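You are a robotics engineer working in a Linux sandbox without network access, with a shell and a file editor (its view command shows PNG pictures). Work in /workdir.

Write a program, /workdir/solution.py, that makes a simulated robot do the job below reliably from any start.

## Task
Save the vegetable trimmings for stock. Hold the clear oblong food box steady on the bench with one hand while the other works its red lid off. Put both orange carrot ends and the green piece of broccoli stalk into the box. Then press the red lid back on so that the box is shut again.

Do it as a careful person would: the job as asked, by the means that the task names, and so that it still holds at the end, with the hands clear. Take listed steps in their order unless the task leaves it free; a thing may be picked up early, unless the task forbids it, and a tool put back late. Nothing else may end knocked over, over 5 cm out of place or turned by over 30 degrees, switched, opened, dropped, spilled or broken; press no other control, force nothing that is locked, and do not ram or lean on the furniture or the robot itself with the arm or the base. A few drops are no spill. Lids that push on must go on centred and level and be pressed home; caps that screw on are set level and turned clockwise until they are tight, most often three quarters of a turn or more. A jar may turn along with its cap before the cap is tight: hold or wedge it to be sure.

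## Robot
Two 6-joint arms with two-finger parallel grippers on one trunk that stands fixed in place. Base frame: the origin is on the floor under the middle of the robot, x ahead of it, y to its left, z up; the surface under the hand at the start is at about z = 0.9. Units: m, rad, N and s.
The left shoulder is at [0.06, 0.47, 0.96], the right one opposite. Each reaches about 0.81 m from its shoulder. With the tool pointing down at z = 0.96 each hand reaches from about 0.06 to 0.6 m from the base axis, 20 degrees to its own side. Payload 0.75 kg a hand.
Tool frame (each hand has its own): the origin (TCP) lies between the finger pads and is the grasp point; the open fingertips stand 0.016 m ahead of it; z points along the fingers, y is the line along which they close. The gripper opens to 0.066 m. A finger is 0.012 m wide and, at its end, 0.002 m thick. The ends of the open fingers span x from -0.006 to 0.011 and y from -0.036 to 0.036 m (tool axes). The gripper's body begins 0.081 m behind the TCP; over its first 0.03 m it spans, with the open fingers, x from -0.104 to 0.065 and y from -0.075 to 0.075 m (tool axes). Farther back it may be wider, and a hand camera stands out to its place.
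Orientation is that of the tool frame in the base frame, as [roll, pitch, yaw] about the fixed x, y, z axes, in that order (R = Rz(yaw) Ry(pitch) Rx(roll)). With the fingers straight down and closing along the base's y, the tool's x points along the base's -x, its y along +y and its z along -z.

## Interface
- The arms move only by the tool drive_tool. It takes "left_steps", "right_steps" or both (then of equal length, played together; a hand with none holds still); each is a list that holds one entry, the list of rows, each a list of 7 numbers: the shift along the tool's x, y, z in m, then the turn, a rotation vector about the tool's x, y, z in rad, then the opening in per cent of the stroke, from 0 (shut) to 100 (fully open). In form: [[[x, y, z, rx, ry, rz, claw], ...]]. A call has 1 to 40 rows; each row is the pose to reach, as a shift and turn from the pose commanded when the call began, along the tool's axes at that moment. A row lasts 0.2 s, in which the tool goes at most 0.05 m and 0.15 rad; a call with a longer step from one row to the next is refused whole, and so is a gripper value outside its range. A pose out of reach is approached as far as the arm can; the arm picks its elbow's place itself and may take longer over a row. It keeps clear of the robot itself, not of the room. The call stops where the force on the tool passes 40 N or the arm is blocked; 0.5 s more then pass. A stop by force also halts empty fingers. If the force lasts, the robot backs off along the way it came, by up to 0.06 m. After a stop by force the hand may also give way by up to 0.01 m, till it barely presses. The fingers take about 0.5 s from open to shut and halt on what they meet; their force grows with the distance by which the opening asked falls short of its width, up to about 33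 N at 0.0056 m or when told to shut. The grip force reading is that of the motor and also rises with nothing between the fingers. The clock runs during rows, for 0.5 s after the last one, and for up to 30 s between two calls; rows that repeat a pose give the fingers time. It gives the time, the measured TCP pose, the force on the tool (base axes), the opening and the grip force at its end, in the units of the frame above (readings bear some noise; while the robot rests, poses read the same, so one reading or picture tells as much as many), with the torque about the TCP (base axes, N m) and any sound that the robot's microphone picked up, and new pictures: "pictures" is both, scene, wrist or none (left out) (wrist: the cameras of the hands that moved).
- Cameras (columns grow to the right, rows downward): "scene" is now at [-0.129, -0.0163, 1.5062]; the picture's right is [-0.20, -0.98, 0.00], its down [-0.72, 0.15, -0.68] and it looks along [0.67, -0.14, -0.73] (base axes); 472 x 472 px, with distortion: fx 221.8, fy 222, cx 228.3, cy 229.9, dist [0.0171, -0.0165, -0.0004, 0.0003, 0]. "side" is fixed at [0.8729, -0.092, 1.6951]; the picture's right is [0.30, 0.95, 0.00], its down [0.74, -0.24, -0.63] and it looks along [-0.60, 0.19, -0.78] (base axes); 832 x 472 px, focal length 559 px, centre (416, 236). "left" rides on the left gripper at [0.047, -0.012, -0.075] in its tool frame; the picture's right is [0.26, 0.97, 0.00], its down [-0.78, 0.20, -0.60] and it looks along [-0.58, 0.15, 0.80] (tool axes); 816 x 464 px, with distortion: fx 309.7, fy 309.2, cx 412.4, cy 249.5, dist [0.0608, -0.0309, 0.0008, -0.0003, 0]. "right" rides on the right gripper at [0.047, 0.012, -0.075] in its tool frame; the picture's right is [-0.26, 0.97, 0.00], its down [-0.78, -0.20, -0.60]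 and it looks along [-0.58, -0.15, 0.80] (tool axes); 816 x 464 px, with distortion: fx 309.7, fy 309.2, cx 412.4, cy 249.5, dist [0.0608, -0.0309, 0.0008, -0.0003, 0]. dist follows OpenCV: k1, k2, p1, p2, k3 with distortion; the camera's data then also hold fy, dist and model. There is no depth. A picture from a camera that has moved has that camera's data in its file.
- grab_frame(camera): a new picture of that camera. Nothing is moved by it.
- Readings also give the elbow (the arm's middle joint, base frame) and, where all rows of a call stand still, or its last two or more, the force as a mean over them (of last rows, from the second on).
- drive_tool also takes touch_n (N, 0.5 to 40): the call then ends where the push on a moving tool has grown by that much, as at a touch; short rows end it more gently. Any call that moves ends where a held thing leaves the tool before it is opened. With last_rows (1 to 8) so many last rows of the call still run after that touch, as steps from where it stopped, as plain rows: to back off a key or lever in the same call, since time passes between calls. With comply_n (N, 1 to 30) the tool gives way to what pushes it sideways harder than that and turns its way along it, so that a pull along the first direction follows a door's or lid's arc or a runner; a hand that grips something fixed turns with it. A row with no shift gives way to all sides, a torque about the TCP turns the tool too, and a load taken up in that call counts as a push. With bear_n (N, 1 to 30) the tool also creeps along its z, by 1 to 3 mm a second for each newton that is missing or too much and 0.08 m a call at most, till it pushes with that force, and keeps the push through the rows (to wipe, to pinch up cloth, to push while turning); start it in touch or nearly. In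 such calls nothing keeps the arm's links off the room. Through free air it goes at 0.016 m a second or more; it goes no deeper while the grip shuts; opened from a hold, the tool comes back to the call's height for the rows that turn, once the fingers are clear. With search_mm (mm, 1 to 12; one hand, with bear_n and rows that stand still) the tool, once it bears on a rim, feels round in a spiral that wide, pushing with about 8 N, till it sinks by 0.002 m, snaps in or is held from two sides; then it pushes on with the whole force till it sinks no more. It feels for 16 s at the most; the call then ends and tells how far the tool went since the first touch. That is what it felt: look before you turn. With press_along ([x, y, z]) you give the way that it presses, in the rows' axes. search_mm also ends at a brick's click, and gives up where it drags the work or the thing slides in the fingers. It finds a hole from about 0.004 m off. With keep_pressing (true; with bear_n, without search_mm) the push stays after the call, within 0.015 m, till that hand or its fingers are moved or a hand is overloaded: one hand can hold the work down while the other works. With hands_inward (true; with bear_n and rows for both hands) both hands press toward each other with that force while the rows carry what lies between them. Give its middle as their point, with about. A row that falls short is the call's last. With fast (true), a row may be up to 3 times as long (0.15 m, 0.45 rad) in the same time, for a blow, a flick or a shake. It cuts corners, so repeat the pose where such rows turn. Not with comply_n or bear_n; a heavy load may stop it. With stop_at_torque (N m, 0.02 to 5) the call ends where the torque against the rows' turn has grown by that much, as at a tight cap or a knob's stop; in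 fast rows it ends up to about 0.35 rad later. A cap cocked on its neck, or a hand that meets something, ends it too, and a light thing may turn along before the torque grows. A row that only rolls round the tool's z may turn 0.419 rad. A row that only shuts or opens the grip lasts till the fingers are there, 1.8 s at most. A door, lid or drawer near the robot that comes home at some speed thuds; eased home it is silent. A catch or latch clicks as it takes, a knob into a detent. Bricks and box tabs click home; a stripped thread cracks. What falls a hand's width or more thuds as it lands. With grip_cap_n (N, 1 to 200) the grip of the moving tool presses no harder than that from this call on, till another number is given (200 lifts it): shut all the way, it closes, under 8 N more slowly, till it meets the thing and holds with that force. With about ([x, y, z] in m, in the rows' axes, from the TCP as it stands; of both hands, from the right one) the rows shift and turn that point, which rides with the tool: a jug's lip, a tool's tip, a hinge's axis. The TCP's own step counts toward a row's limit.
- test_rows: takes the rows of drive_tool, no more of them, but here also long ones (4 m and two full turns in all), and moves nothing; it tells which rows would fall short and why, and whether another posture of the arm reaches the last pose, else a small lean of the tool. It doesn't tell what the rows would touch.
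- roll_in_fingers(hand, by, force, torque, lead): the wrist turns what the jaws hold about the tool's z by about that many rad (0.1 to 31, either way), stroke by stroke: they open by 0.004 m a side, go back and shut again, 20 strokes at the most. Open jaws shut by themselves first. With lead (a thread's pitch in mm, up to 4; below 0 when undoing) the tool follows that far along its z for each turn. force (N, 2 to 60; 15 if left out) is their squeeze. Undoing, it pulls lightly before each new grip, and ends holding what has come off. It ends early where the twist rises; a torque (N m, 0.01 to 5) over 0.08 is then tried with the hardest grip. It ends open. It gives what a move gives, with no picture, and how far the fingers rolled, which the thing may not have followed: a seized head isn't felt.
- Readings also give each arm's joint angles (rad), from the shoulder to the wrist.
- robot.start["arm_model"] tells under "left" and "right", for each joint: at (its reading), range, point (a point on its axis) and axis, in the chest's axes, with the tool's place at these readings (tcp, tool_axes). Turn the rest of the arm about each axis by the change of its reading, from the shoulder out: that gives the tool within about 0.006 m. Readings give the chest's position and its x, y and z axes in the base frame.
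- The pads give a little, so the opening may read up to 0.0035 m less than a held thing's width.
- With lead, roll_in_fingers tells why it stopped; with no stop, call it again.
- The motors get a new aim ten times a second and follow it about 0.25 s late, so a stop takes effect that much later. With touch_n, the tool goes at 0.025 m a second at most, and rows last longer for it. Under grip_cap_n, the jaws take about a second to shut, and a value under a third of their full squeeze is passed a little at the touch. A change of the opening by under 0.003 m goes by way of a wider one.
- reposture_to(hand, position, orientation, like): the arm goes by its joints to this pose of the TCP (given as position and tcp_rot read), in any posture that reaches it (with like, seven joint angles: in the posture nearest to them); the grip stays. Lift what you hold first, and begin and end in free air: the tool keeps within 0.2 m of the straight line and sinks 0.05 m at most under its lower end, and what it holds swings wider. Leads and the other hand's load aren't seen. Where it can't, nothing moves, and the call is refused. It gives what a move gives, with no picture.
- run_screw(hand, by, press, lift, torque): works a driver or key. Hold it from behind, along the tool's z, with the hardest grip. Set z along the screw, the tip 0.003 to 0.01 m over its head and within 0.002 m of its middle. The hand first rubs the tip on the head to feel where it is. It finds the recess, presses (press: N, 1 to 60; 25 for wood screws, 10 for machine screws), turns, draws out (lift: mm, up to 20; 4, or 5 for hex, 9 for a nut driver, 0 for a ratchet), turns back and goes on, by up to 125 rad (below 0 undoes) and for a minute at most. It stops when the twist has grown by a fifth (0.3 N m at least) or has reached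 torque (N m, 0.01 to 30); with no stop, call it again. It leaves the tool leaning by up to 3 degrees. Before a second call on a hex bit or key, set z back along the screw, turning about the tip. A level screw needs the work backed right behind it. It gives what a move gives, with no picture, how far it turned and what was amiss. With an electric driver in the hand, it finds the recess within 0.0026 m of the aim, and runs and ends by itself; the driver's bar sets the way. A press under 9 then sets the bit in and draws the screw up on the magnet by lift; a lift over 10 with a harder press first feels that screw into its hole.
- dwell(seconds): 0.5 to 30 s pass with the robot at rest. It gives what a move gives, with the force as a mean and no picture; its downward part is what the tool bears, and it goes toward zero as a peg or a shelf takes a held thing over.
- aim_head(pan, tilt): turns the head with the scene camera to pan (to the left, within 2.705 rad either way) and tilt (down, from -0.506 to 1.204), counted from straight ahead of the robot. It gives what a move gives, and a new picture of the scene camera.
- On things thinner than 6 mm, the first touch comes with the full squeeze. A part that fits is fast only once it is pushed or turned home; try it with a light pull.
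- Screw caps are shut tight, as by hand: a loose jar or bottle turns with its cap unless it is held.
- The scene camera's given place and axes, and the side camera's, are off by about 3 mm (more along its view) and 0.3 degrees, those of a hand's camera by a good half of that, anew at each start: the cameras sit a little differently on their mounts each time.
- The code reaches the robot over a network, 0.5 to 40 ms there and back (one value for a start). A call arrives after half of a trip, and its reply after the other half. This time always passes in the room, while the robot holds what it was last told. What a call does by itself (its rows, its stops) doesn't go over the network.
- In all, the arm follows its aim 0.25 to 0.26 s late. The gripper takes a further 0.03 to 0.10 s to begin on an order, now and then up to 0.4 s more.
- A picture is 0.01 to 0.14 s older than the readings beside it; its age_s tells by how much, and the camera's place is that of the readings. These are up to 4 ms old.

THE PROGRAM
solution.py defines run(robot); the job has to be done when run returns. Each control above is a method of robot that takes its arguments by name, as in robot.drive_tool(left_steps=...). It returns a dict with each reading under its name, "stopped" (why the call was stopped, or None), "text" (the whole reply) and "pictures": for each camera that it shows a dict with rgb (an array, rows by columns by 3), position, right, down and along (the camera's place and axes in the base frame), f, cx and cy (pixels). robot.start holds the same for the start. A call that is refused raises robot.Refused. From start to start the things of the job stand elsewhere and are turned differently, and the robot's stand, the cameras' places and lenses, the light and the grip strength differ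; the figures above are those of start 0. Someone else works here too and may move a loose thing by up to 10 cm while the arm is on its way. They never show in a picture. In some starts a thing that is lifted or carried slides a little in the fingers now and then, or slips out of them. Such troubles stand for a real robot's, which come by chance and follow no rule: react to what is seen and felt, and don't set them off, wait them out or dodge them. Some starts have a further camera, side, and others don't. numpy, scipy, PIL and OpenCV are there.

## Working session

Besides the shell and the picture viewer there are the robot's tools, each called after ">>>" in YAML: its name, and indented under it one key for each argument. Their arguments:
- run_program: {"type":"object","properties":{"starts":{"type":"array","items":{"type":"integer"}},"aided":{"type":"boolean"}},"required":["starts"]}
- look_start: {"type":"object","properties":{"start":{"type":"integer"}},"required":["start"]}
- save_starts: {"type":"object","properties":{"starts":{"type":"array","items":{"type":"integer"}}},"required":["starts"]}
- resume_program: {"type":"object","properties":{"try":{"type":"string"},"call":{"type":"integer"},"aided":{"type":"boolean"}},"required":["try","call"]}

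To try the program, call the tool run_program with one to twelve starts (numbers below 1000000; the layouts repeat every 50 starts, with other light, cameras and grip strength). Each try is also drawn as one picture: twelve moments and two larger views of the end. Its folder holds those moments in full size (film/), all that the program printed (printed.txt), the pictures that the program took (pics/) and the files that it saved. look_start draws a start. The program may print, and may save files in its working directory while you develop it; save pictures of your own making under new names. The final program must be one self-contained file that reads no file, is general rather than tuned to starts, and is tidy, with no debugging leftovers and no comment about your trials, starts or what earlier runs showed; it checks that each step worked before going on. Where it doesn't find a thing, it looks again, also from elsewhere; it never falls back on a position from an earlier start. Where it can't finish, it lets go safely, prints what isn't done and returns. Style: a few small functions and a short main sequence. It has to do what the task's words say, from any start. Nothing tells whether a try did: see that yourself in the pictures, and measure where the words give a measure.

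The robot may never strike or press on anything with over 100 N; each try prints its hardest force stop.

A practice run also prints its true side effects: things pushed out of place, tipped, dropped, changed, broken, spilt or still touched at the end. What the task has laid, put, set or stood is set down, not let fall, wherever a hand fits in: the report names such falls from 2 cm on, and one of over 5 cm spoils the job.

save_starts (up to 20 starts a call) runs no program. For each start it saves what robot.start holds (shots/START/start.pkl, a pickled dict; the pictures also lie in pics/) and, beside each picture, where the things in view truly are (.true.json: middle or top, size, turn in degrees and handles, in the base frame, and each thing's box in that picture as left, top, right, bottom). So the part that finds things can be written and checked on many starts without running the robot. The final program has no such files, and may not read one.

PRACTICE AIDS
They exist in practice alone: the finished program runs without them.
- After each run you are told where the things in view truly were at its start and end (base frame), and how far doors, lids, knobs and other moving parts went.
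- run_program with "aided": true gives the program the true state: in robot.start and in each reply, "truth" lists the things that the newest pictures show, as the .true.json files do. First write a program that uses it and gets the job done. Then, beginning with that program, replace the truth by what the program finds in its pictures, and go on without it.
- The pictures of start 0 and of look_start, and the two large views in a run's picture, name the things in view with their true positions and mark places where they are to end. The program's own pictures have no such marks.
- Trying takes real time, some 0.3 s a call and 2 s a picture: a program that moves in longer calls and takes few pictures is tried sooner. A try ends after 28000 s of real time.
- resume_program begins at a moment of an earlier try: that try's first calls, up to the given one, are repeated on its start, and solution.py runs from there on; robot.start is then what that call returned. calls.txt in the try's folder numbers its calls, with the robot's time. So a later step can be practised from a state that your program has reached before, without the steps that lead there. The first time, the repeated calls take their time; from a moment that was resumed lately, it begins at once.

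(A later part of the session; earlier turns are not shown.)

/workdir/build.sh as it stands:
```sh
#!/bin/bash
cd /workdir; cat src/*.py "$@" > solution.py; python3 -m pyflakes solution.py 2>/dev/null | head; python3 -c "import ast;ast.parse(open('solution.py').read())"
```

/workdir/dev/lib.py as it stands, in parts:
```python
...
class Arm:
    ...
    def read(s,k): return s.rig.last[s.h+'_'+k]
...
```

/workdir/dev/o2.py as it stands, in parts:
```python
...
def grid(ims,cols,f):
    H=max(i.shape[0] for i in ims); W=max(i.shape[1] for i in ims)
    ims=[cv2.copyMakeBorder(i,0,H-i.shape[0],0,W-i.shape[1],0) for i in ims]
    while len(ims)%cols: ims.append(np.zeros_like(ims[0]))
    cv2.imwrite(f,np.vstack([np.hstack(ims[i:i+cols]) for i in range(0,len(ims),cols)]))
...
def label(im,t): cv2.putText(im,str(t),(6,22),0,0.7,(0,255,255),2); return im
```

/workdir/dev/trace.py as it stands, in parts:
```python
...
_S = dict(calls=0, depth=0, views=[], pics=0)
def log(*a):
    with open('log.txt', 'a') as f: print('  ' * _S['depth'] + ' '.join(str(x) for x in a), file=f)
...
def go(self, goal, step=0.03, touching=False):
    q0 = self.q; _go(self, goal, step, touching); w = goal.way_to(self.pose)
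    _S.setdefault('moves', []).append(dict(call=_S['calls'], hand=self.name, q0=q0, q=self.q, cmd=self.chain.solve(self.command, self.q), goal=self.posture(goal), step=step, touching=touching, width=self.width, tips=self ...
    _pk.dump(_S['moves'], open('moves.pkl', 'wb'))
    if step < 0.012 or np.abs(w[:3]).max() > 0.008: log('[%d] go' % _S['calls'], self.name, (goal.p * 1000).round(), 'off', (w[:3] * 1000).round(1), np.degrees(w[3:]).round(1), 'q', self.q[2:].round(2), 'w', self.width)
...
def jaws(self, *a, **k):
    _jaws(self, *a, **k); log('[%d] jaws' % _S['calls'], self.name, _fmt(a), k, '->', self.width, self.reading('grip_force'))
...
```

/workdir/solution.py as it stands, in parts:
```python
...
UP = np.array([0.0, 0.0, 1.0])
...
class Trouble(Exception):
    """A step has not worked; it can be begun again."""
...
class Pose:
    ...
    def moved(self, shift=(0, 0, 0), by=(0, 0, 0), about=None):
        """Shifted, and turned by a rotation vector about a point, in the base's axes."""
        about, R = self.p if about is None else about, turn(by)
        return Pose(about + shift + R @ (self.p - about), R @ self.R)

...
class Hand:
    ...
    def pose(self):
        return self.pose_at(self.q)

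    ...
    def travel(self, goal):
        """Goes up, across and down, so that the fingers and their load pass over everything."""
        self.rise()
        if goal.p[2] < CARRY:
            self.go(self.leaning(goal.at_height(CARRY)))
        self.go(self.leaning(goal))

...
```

>>> run_program:
  starts: [607,610,613,617,621,623,626,628,631,634,644,655]
  aided: false

```text
start 607: the program ran to its end; ended at 363 s after 254 calls; force stops 0; side effects: none; picture: runs/075_start607/film.png
truly, at the start (base frame, m): food box middle [0.36, -0.174, 0.93], turned -90.0 degrees; carrot end middle [0.39, -0.024, 0.908], turned -112.0 degrees; broccoli stalk middle [0.476, 0.1, 0.909], turned -82.0 degrees; carrot end middle [0.486, 0.025, 0.908], turned 159.0 degrees; lid middle [0.36, -0.174, 0.959], turned -90.0 degrees; sponge middle [0.585, 0.266, 0.916]
truly, at the end (base frame, m): food box middle [0.371, -0.185, 0.93], turned -90.0 degrees; carrot end middle [0.366, -0.137, 0.912], turned -173.0 degrees; broccoli stalk middle [0.361, -0.185, 0.913], turned -89.0 degrees; carrot end middle [0.355, -0.228, 0.912], turned 107.0 degrees; lid middle [0.371, -0.185, 0.959], turned -91.0 degrees; coffee mug middle [0.58, -0.464, 0.947], turned 110.0 degrees; worn scouring pad middle [0.6, 0.45, 0.905]; sponge middle [0.585, 0.266, 0.916]
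truly, parts that move: dial turns from 0 (shut) to 355 (open) degrees: 0 at the start, 0 to 0 on the way, 0 at the end; top drawer slides from 0 (shut) to 420 (open) mm: 0 at the start, 0 to 0 on the way, 0 at the end; left cupboard door turns from 0 (shut) to 95 (open) degrees: 0 at the start, 0 to 0 on the way, 0 at the end; middle drawer slides from 0 (shut) to 420 (open) mm: 0 at the start, 0 to 0 on the way, 0 at the end
fill_box: a move was stopped in row 8 (right hand): the held thing left the tool; the commanded pose is now the measured one
The trimmings are in the box and the box is shut.

start 610: the program ran to its end; ended at 290 s after 207 calls; force stops 0; side effects: none; picture: runs/075_start610/film.png
truly, at the start (base frame, m): food box middle [0.324, -0.15, 0.93], turned -90.0 degrees; carrot end middle [0.457, -0.029, 0.908], turned 36.0 degrees; broccoli stalk middle [0.354, -0.021, 0.909], turned 176.0 degrees; carrot end middle [0.359, 0.069, 0.908], turned 176.0 degrees; lid middle [0.324, -0.15, 0.959], turned -90.0 degrees; worn scouring pad middle [0.55, 0.45, 0.905]; sponge middle [0.549, 0.29, 0.916]; coffee mug middle [0.544, -0.44, 0.947], turned 110.0 degrees
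truly, at the end (base frame, m): food box middle [0.332, -0.155, 0.93], turned -88.0 degrees; carrot end middle [0.319, -0.12, 0.912], turned -19.0 degrees; broccoli stalk middle [0.333, -0.158, 0.913], turned 92.0 degrees; carrot end middle [0.32, -0.199, 0.912], turned 116.0 degrees; coffee mug middle [0.544, -0.44, 0.947], turned 110.0 degrees; worn scouring pad middle [0.55, 0.45, 0.905]; lid middle [0.332, -0.155, 0.959], turned -88.0 degrees; sponge middle [0.549, 0.29, 0.916]; saucepan lid middle [0.696, -0.46, 1.015], turned 115.0 degrees
truly, parts that move: dial turns from 0 (shut) to 355 (open) degrees: 0 at the start, 0 to 0 on the way, 0 at the end; top drawer slides from 0 (shut) to 420 (open) mm: 0 at the start, 0 to 0 on the way, 0 at the end; left cupboard door turns from 0 (shut) to 95 (open) degrees: 0 at the start, 0 to 0 on the way, 0 at the end; middle drawer slides from 0 (shut) to 420 (open) mm: 0 at the start, 0 to 0 on the way, 0 at the end
The trimmings are in the box and the box is shut.

start 613: the program ran to its end; ended at 317 s after 223 calls; force stops 0; side effects: none; picture: runs/075_start613/film.png
truly, at the start (base frame, m): food box middle [0.31, -0.256, 0.93], turned -90.0 degrees; carrot end middle [0.435, -0.289, 0.908], turned -86.0 degrees; broccoli stalk middle [0.28, -0.046, 0.909], turned -113.0 degrees; carrot end middle [0.35, 0.008, 0.908], turned -163.0 degrees; lid middle [0.31, -0.256, 0.959], turned -90.0 degrees; worn scouring pad middle [0.55, 0.4, 0.905]; coffee mug middle [0.53, -0.546, 0.947], turned 110.0 degrees; sponge middle [0.535, 0.184, 0.916]
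truly, at the end (base frame, m): food box middle [0.318, -0.269, 0.93], turned -90.0 degrees; carrot end middle [0.315, -0.233, 0.912], turned -120.0 degrees; broccoli stalk middle [0.316, -0.268, 0.913], turned 178.0 degrees; carrot end middle [0.313, -0.305, 0.912], turned 134.0 degrees; lid middle [0.318, -0.269, 0.959], turned -90.0 degrees; coffee mug middle [0.53, -0.546, 0.947], turned 110.0 degrees; worn scouring pad middle [0.55, 0.4, 0.905]; saucepan lid middle [0.682, -0.566, 1.015], turned 115.0 degrees; saucepan middle [0.647, -0.491, 0.949], turned 115.0 degrees
truly, parts that move: dial turns from 0 (shut) to 355 (open) degrees: 0 at the start, 0 to 0 on the way, 0 at the end; top drawer slides from 0 (shut) to 420 (open) mm: 0 at the start, 0 to 0 on the way, 0 at the end; left cupboard door turns from 0 (shut) to 95 (open) degrees: 0 at the start, 0 to 0 on the way, 0 at the end; middle drawer slides from 0 (shut) to 420 (open) mm: 0 at the start, 0 to 0 on the way, 0 at the end
open_box: the broccoli stalk is not where it was
The trimmings are in the box and the box is shut.

start 617: the program ran to its end; ended at 328 s after 232 calls; force stops 0; side effects: none; picture: runs/075_start617/film.png
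truly, at the start (base frame, m): food box middle [0.31, -0.195, 0.93], turned -90.0 degrees; carrot end middle [0.424, -0.216, 0.908], turned -136.0 degrees; broccoli stalk middle [0.399, -0.094, 0.909], turned 72.0 degrees; carrot end middle [0.426, 0.047, 0.908], turned 49.0 degrees; lid middle [0.31, -0.195, 0.959], turned -90.0 degrees; worn scouring pad middle [0.55, 0.45, 0.905]; coffee mug middle [0.53, -0.485, 0.947], turned 110.0 degrees; sponge middle [0.535, 0.245, 0.916]
truly, at the end (base frame, m): food box middle [0.315, -0.204, 0.93], turned -88.0 degrees; carrot end middle [0.307, -0.169, 0.912], turned -162.0 degrees; broccoli stalk middle [0.307, -0.207, 0.913], turned 4.0 degrees; carrot end middle [0.303, -0.243, 0.912], turned -16.0 degrees; coffee mug middle [0.53, -0.485, 0.947], turned 110.0 degrees; lid middle [0.315, -0.204, 0.959], turned -88.0 degrees; worn scouring pad middle [0.55, 0.45, 0.905]; sponge middle [0.535, 0.245, 0.916]; saucepan lid middle [0.682, -0.505, 1.015], turned 115.0 degrees; saucepan middle [0.647, -0.43, 0.949], turned 115.0 degrees
truly, parts that move: dial turns from 0 (shut) to 355 (open) degrees: 0 at the start, 0 to 0 on the way, 0 at the end; top drawer slides from 0 (shut) to 420 (open) mm: 0 at the start, 0 to 0 on the way, 0 at the end; left cupboard door turns from 0 (shut) to 95 (open) degrees: 0 at the start, 0 to 0 on the way, 0 at the end; middle drawer slides from 0 (shut) to 420 (open) mm: 0 at the start, 0 to 0 on the way, 0 at the end
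The trimmings are in the box and the box is shut.

start 621: the program ran to its end; ended at 369 s after 253 calls; force stops 0; side effects: none; picture: runs/075_start621/film.png
truly, at the start (base frame, m): food box middle [0.31, -0.129, 0.93], turned -90.0 degrees; carrot end middle [0.414, -0.161, 0.908], turned 22.0 degrees; broccoli stalk middle [0.419, 0.132, 0.909], turned 45.0 degrees; carrot end middle [0.354, 0.111, 0.908], turned 27.0 degrees; lid middle [0.31, -0.129, 0.959], turned -90.0 degrees; sponge middle [0.535, 0.311, 0.916]; dirty plate middle [0.625, 0.091, 0.912], turned -90.0 degrees
truly, at the end (base frame, m): food box middle [0.32, -0.139, 0.93], turned -89.0 degrees; carrot end middle [0.316, -0.094, 0.912], turned 11.0 degrees; broccoli stalk middle [0.312, -0.14, 0.913], turned -90.0 degrees; carrot end middle [0.303, -0.181, 0.912], turned -39.0 degrees; coffee mug middle [0.53, -0.419, 0.947], turned 110.0 degrees; worn scouring pad middle [0.55, 0.5, 0.905]; lid middle [0.32, -0.139, 0.959], turned -89.0 degrees; sponge middle [0.535, 0.311, 0.916]; saucepan lid middle [0.682, -0.439, 1.015], turned 115.0 degrees; saucepan middle [0.647, -0.364, 0.949], turned 115.0 degrees
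truly, parts that move: dial turns from 0 (shut) to 355 (open) degrees: 0 at the start, 0 to 0 on the way, 0 at the end; top drawer slides from 0 (shut) to 420 (open) mm: 0 at the start, 0 to 0 on the way, 0 at the end; left cupboard door turns from 0 (shut) to 95 (open) degrees: 0 at the start, 0 to 0 on the way, 0 at the end; middle drawer slides from 0 (shut) to 420 (open) mm: 0 at the start, 0 to 0 on the way, 0 at the end
fill_box: the broccoli stalk is not where it was
The trimmings are in the box and the box is shut.

start 623: the program ran to its end; ended at 306 s after 224 calls; force stops 0; side effects: none; picture: runs/075_start623/film.png
truly, at the start (base frame, m): food box middle [0.31, -0.257, 0.93], turned -90.0 degrees; carrot end middle [0.33, -0.109, 0.908], turned 4.0 degrees; broccoli stalk middle [0.309, -0.042, 0.909], turned -148.0 degrees; carrot end middle [0.408, -0.157, 0.908], turned -157.0 degrees; coffee mug middle [0.53, -0.547, 0.947], turned 110.0 degrees; lid middle [0.31, -0.257, 0.959], turned -90.0 degrees; worn scouring pad middle [0.55, 0.4, 0.905]; saucepan lid middle [0.682, -0.567, 1.015], turned 115.0 degrees; saucepan middle [0.647, -0.492, 0.949], turned 115.0 degrees; sponge middle [0.535, 0.183, 0.916]
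truly, at the end (base frame, m): food box middle [0.325, -0.265, 0.93], turned -91.0 degrees; carrot end middle [0.317, -0.231, 0.912], turned -71.0 degrees; broccoli stalk middle [0.317, -0.268, 0.913], turned -179.0 degrees; carrot end middle [0.319, -0.302, 0.912], turned -166.0 degrees; lid middle [0.325, -0.265, 0.959], turned -91.0 degrees; coffee mug middle [0.53, -0.547, 0.947], turned 110.0 degrees; worn scouring pad middle [0.55, 0.4, 0.905]; saucepan lid middle [0.682, -0.567, 1.015], turned 115.0 degrees
truly, parts that move: dial turns from 0 (shut) to 355 (open) degrees: 0 at the start, 0 to 0 on the way, 0 at the end; top drawer slides from 0 (shut) to 420 (open) mm: 0 at the start, 0 to 0 on the way, 0 at the end; left cupboard door turns from 0 (shut) to 95 (open) degrees: 0 at the start, 0 to 0 on the way, 0 at the end
fill_box: the carrot end is not where it was
The trimmings are in the box and the box is shut.

start 626: the program ran to its end; ended at 317 s after 226 calls; force stops 0; side effects: none; picture: runs/075_start626/film.png
truly, at the start (base frame, m): food box middle [0.31, -0.169, 0.93], turned -90.0 degrees; carrot end middle [0.522, -0.14, 0.908], turned 30.0 degrees; broccoli stalk middle [0.458, -0.103, 0.909], turned 91.0 degrees; carrot end middle [0.456, 0.016, 0.908], turned 109.0 degrees; lid middle [0.31, -0.169, 0.959], turned -90.0 degrees; worn scouring pad middle [0.55, 0.45, 0.905]; sponge middle [0.535, 0.271, 0.916]; coffee mug middle [0.53, -0.458, 0.947], turned 110.0 degrees
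truly, at the end (base frame, m): food box middle [0.318, -0.181, 0.93], turned -88.0 degrees; carrot end middle [0.312, -0.145, 0.912], turned 19.0 degrees; broccoli stalk middle [0.316, -0.181, 0.913], turned 2.0 degrees; carrot end middle [0.314, -0.217, 0.912], turned 63.0 degrees; coffee mug middle [0.53, -0.458, 0.947], turned 110.0 degrees; lid middle [0.318, -0.181, 0.959], turned -88.0 degrees; worn scouring pad middle [0.55, 0.45, 0.905]; sponge middle [0.535, 0.271, 0.916]; saucepan lid middle [0.682, -0.479, 1.015], turned 115.0 degrees; saucepan middle [0.647, -0.404, 0.949], turned 115.0 degrees
truly, parts that move: dial turns from 0 (shut) to 355 (open) degrees: 0 at the start, 0 to 0 on the way, 0 at the end; top drawer slides from 0 (shut) to 420 (open) mm: 0 at the start, 0 to 0 on the way, 0 at the end; left cupboard door turns from 0 (shut) to 95 (open) degrees: 0 at the start, 0 to 0 on the way, 0 at the end; middle drawer slides from 0 (shut) to 420 (open) mm: 0 at the start, 0 to 0 on the way, 0 at the end
fill_box: the broccoli stalk is not where it was
The trimmings are in the box and the box is shut.

start 628: the program ran to its end; ended at 327 s after 233 calls; force stops 0; side effects: none; picture: runs/075_start628/film.png
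truly, at the start (base frame, m): food box middle [0.31, -0.197, 0.93], turned -90.0 degrees; carrot end middle [0.357, -0.053, 0.908], turned 108.0 degrees; broccoli stalk middle [0.252, -0.051, 0.909], turned 27.0 degrees; carrot end middle [0.32, 0.036, 0.908], turned -31.0 degrees; lid middle [0.31, -0.197, 0.959], turned -90.0 degrees; worn scouring pad middle [0.55, 0.45, 0.905]; coffee mug middle [0.53, -0.487, 0.947], turned 110.0 degrees; sponge middle [0.535, 0.243, 0.916]
truly, at the end (base frame, m): food box middle [0.317, -0.208, 0.93], turned -88.0 degrees; carrot end middle [0.307, -0.171, 0.912], turned 66.0 degrees; broccoli stalk middle [0.314, -0.208, 0.913], turned 1.0 degrees; carrot end middle [0.312, -0.245, 0.912], turned -90.0 degrees; lid middle [0.317, -0.208, 0.959], turned -89.0 degrees; coffee mug middle [0.53, -0.487, 0.947], turned 110.0 degrees; worn scouring pad middle [0.55, 0.45, 0.905]; sponge middle [0.535, 0.243, 0.916]; saucepan lid middle [0.682, -0.507, 1.015], turned 115.0 degrees; saucepan middle [0.647, -0.432, 0.949], turned 115.0 degrees
truly, parts that move: dial turns from 0 (shut) to 355 (open) degrees: 0 at the start, 0 to 0 on the way, 0 at the end; top drawer slides from 0 (shut) to 420 (open) mm: 0 at the start, 0 to 0 on the way, 0 at the end; left cupboard door turns from 0 (shut) to 95 (open) degrees: 0 at the start, 0 to 0 on the way, 0 at the end; middle drawer slides from 0 (shut) to 420 (open) mm: 0 at the start, 0 to 0 on the way, 0 at the end
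The trimmings are in the box and the box is shut.

start 631: the program ran to its end; ended at 359 s after 254 calls; force stops 0; side effects: none; picture: runs/075_start631/film.png
truly, at the start (base frame, m): food box middle [0.36, -0.154, 0.93], turned -90.0 degrees; carrot end middle [0.593, -0.16, 0.908], turned 15.0 degrees; broccoli stalk middle [0.347, 0.134, 0.909], turned 86.0 degrees; carrot end middle [0.51, 0.052, 0.908], turned 178.0 degrees; lid middle [0.36, -0.154, 0.959], turned -90.0 degrees; sponge middle [0.585, 0.286, 0.916]
truly, at the end (base frame, m): food box middle [0.37, -0.169, 0.93], turned -91.0 degrees; carrot end middle [0.352, -0.132, 0.912], turned -18.0 degrees; broccoli stalk middle [0.376, -0.205, 0.913], turned -173.0 degrees; carrot end middle [0.364, -0.171, 0.912], turned 134.0 degrees; lid middle [0.37, -0.169, 0.959], turned -91.0 degrees; coffee mug middle [0.58, -0.444, 0.947], turned 110.0 degrees; worn scouring pad middle [0.6, 0.5, 0.905]; sponge middle [0.585, 0.286, 0.916]
truly, parts that move: dial turns from 0 (shut) to 355 (open) degrees: 0 at the start, 0 to 0 on the way, 0 at the end; top drawer slides from 0 (shut) to 420 (open) mm: 0 at the start, 0 to 0 on the way, 0 at the end; left cupboard door turns from 0 (shut) to 95 (open) degrees: 0 at the start, 0 to 0 on the way, 0 at the end; middle drawer slides from 0 (shut) to 420 (open) mm: 0 at the start, 0 to 0 on the way, 0 at the end
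fill_box: the carrot end is not where it was
The trimmings are in the box and the box is shut.

start 634: the program ran to its end; ended at 312 s after 222 calls; force stops 0; side effects: none; picture: runs/075_start634/film.png
truly, at the start (base frame, m): food box middle [0.36, -0.195, 0.93], turned -90.0 degrees; carrot end middle [0.467, -0.157, 0.908], turned -99.0 degrees; broccoli stalk middle [0.401, 0.064, 0.909], turned -51.0 degrees; carrot end middle [0.458, -0.03, 0.908], turned 45.0 degrees; lid middle [0.36, -0.195, 0.959], turned -90.0 degrees; worn scouring pad middle [0.6, 0.45, 0.905]; sponge middle [0.585, 0.245, 0.916]
truly, at the end (base frame, m): food box middle [0.368, -0.207, 0.93], turned -90.0 degrees; carrot end middle [0.365, -0.172, 0.912], turned -129.0 degrees; broccoli stalk middle [0.376, -0.211, 0.913], turned 0.0 degrees; carrot end middle [0.363, -0.247, 0.912], turned -1.0 degrees; lid middle [0.368, -0.207, 0.959], turned -90.0 degrees; coffee mug middle [0.58, -0.485, 0.947], turned 110.0 degrees; worn scouring pad middle [0.6, 0.45, 0.905]; sponge middle [0.585, 0.245, 0.916]
truly, parts that move: dial turns from 0 (shut) to 355 (open) degrees: 0 at the start, 0 to 0 on the way, 0 at the end; top drawer slides from 0 (shut) to 420 (open) mm: 0 at the start, 0 to 0 on the way, 0 at the end; left cupboard door turns from 0 (shut) to 95 (open) degrees: 0 at the start, 0 to 0 on the way, 0 at the end; middle drawer slides from 0 (shut) to 420 (open) mm: 0 at the start, 0 to 0 on the way, 0 at the end
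fill_box: the broccoli stalk is not where it was
The trimmings are in the box and the box is shut.

start 644: the program ran to its end; ended at 325 s after 229 calls; force stops 0; side effects: none; picture: runs/075_start644/film.png
truly, at the start (base frame, m): food box middle [0.36, -0.198, 0.93], turned -90.0 degrees; carrot end middle [0.445, -0.138, 0.908], turned 27.0 degrees; broccoli stalk middle [0.504, -0.062, 0.909], turned 47.0 degrees; carrot end middle [0.404, 0.058, 0.908], turned -16.0 degrees; lid middle [0.36, -0.198, 0.959], turned -90.0 degrees; worn scouring pad middle [0.6, 0.45, 0.905]; coffee mug middle [0.58, -0.488, 0.947], turned 110.0 degrees; sponge middle [0.585, 0.242, 0.916]
truly, at the end (base frame, m): food box middle [0.366, -0.211, 0.93], turned -90.0 degrees; carrot end middle [0.36, -0.175, 0.912], turned 15.0 degrees; broccoli stalk middle [0.356, -0.21, 0.913], turned 2.0 degrees; carrot end middle [0.357, -0.247, 0.912], turned -67.0 degrees; lid middle [0.366, -0.211, 0.959], turned -90.0 degrees; coffee mug middle [0.58, -0.488, 0.947], turned 110.0 degrees; worn scouring pad middle [0.6, 0.45, 0.905]; sponge middle [0.585, 0.242, 0.916]
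truly, parts that move: dial turns from 0 (shut) to 355 (open) degrees: 0 at the start, 0 to 0 on the way, 0 at the end; top drawer slides from 0 (shut) to 420 (open) mm: 0 at the start, 0 to 0 on the way, 0 at the end; left cupboard door turns from 0 (shut) to 95 (open) degrees: 0 at the start, 0 to 0 on the way, 0 at the end; middle drawer slides from 0 (shut) to 420 (open) mm: 0 at the start, 0 to 0 on the way, 0 at the end
fill_box: the carrot end is not where it was
The trimmings are in the box and the box is shut.

start 655: the program ran to its end; ended at 323 s after 229 calls; force stops 0; side effects: none; picture: runs/075_start655/film.png
truly, at the start (base frame, m): food box middle [0.31, -0.183, 0.93], turned -90.0 degrees; carrot end middle [0.476, -0.167, 0.908], turned -33.0 degrees; broccoli stalk middle [0.399, 0.079, 0.909], turned -65.0 degrees; carrot end middle [0.376, -0.052, 0.908], turned 65.0 degrees; lid middle [0.31, -0.183, 0.959], turned -90.0 degrees; worn scouring pad middle [0.55, 0.45, 0.905]; coffee mug middle [0.53, -0.473, 0.947], turned 110.0 degrees; sponge middle [0.535, 0.257, 0.916]
truly, at the end (base frame, m): food box middle [0.318, -0.194, 0.93], turned -88.0 degrees; carrot end middle [0.313, -0.153, 0.912], turned -76.0 degrees; broccoli stalk middle [0.307, -0.192, 0.913], turned -91.0 degrees; carrot end middle [0.314, -0.232, 0.912], turned 24.0 degrees; coffee mug middle [0.53, -0.473, 0.947], turned 110.0 degrees; lid middle [0.318, -0.194, 0.959], turned -88.0 degrees; worn scouring pad middle [0.55, 0.45, 0.905]; sponge middle [0.535, 0.257, 0.916]; saucepan lid middle [0.682, -0.493, 1.015], turned 115.0 degrees; saucepan middle [0.647, -0.418, 0.949], turned 115.0 degrees
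truly, parts that move: dial turns from 0 (shut) to 355 (open) degrees: 0 at the start, 0 to 0 on the way, 0 at the end; top drawer slides from 0 (shut) to 420 (open) mm: 0 at the start, 0 to 0 on the way, 0 at the end; left cupboard door turns from 0 (shut) to 95 (open) degrees: 0 at the start, 0 to 0 on the way, 0 at the end; middle drawer slides from 0 (shut) to 420 (open) mm: 0 at the start, 0 to 0 on the way, 0 at the end
The trimmings are in the box and the box is shut.
```

```bash
cd /workdir; ls runs/075_start607/film; cat > t63.py <<'E'
exec(open('/workdir/dev/o2.py').read())
ims=[]
for run in sorted(glob.glob(sys.argv[1])):
    fs=sorted((f for f in glob.glob(run+'/pics/*_right.png')),key=lambda f:int(os.path.basename(f).split('_')[0]))
    ims.append(label(cv2.resize(cv2.imread(fs[-2]),None,fx=.55,fy=.55),run[-3:]))
grid(ims,4,'v/a.png')
E
python3 t63.py 'runs/075_*'
```

```text
00_0s.png
01_30s.png
02_51s.png
03_74s.png
04_101s.png
05_126s.png
06_154s.png
07_185s.png
08_220s.png
09_287s.png
10_316s.png
11_363s.png
```

View /workdir/v/a.png

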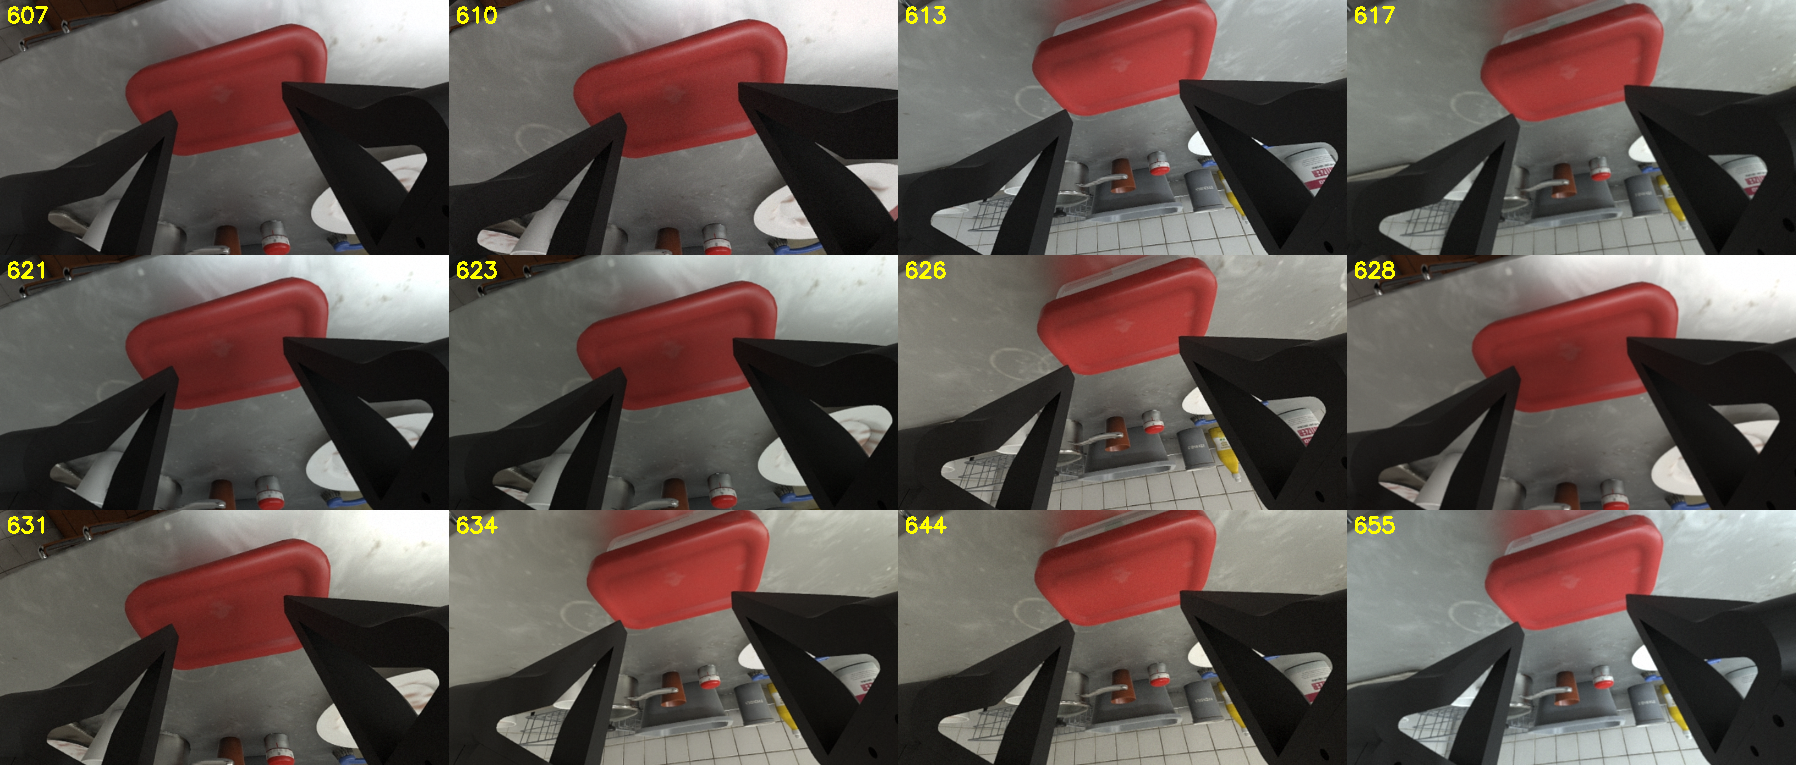

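View /workdir/runs/075_start607/film.png

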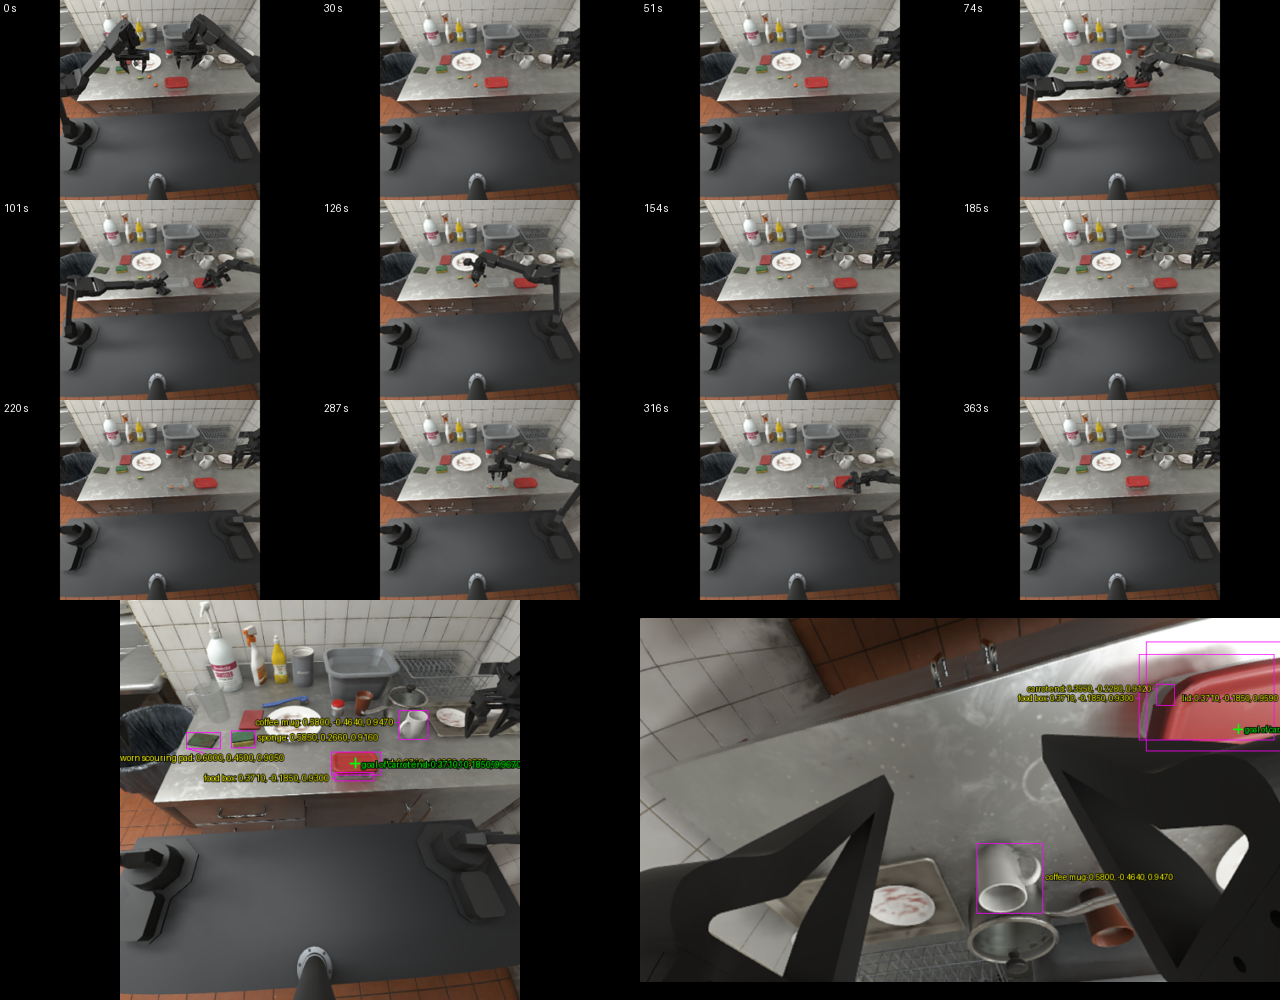

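```bash
cd /workdir; cat > dev/e26.py <<'E'

_park, _fill = park_lid, fill_box
def park_lid(hand, spot, pinch):
    if _S.get('done') or 'truth' not in hand.rig.robot.start: return _park(hand, spot, pinch)
    _S['done'] = 1
    r = np.random.default_rng(int(abs(hand.pose.p[0]) * 1e6) % 9973); share = r.uniform(0.3, 0.72)
    for lift in (0.006, 0.014, 0.02): hand.go(hand.pose.moved(lift * UP), step=0.004, touching=True)
    hand.refuge = spot @ pinch
    way = spot.p - hand.rig.box.p
    hand.travel(hand.pose.moved(share * way * [1, 1, 0] + [r.uniform(-.015, .015), 0, 0]))
    log('DROP at share', round(share, 2))
    hand.jaws(hand.width + 0.003); hand.jaws(0)
    raise Trouble('injected slip')
def fill_box(rig):
    if 'truth' not in rig.robot.start: _fill(rig)
E
./build.sh dev/trace.py dev/e26.py
```

```text
(no output)
```

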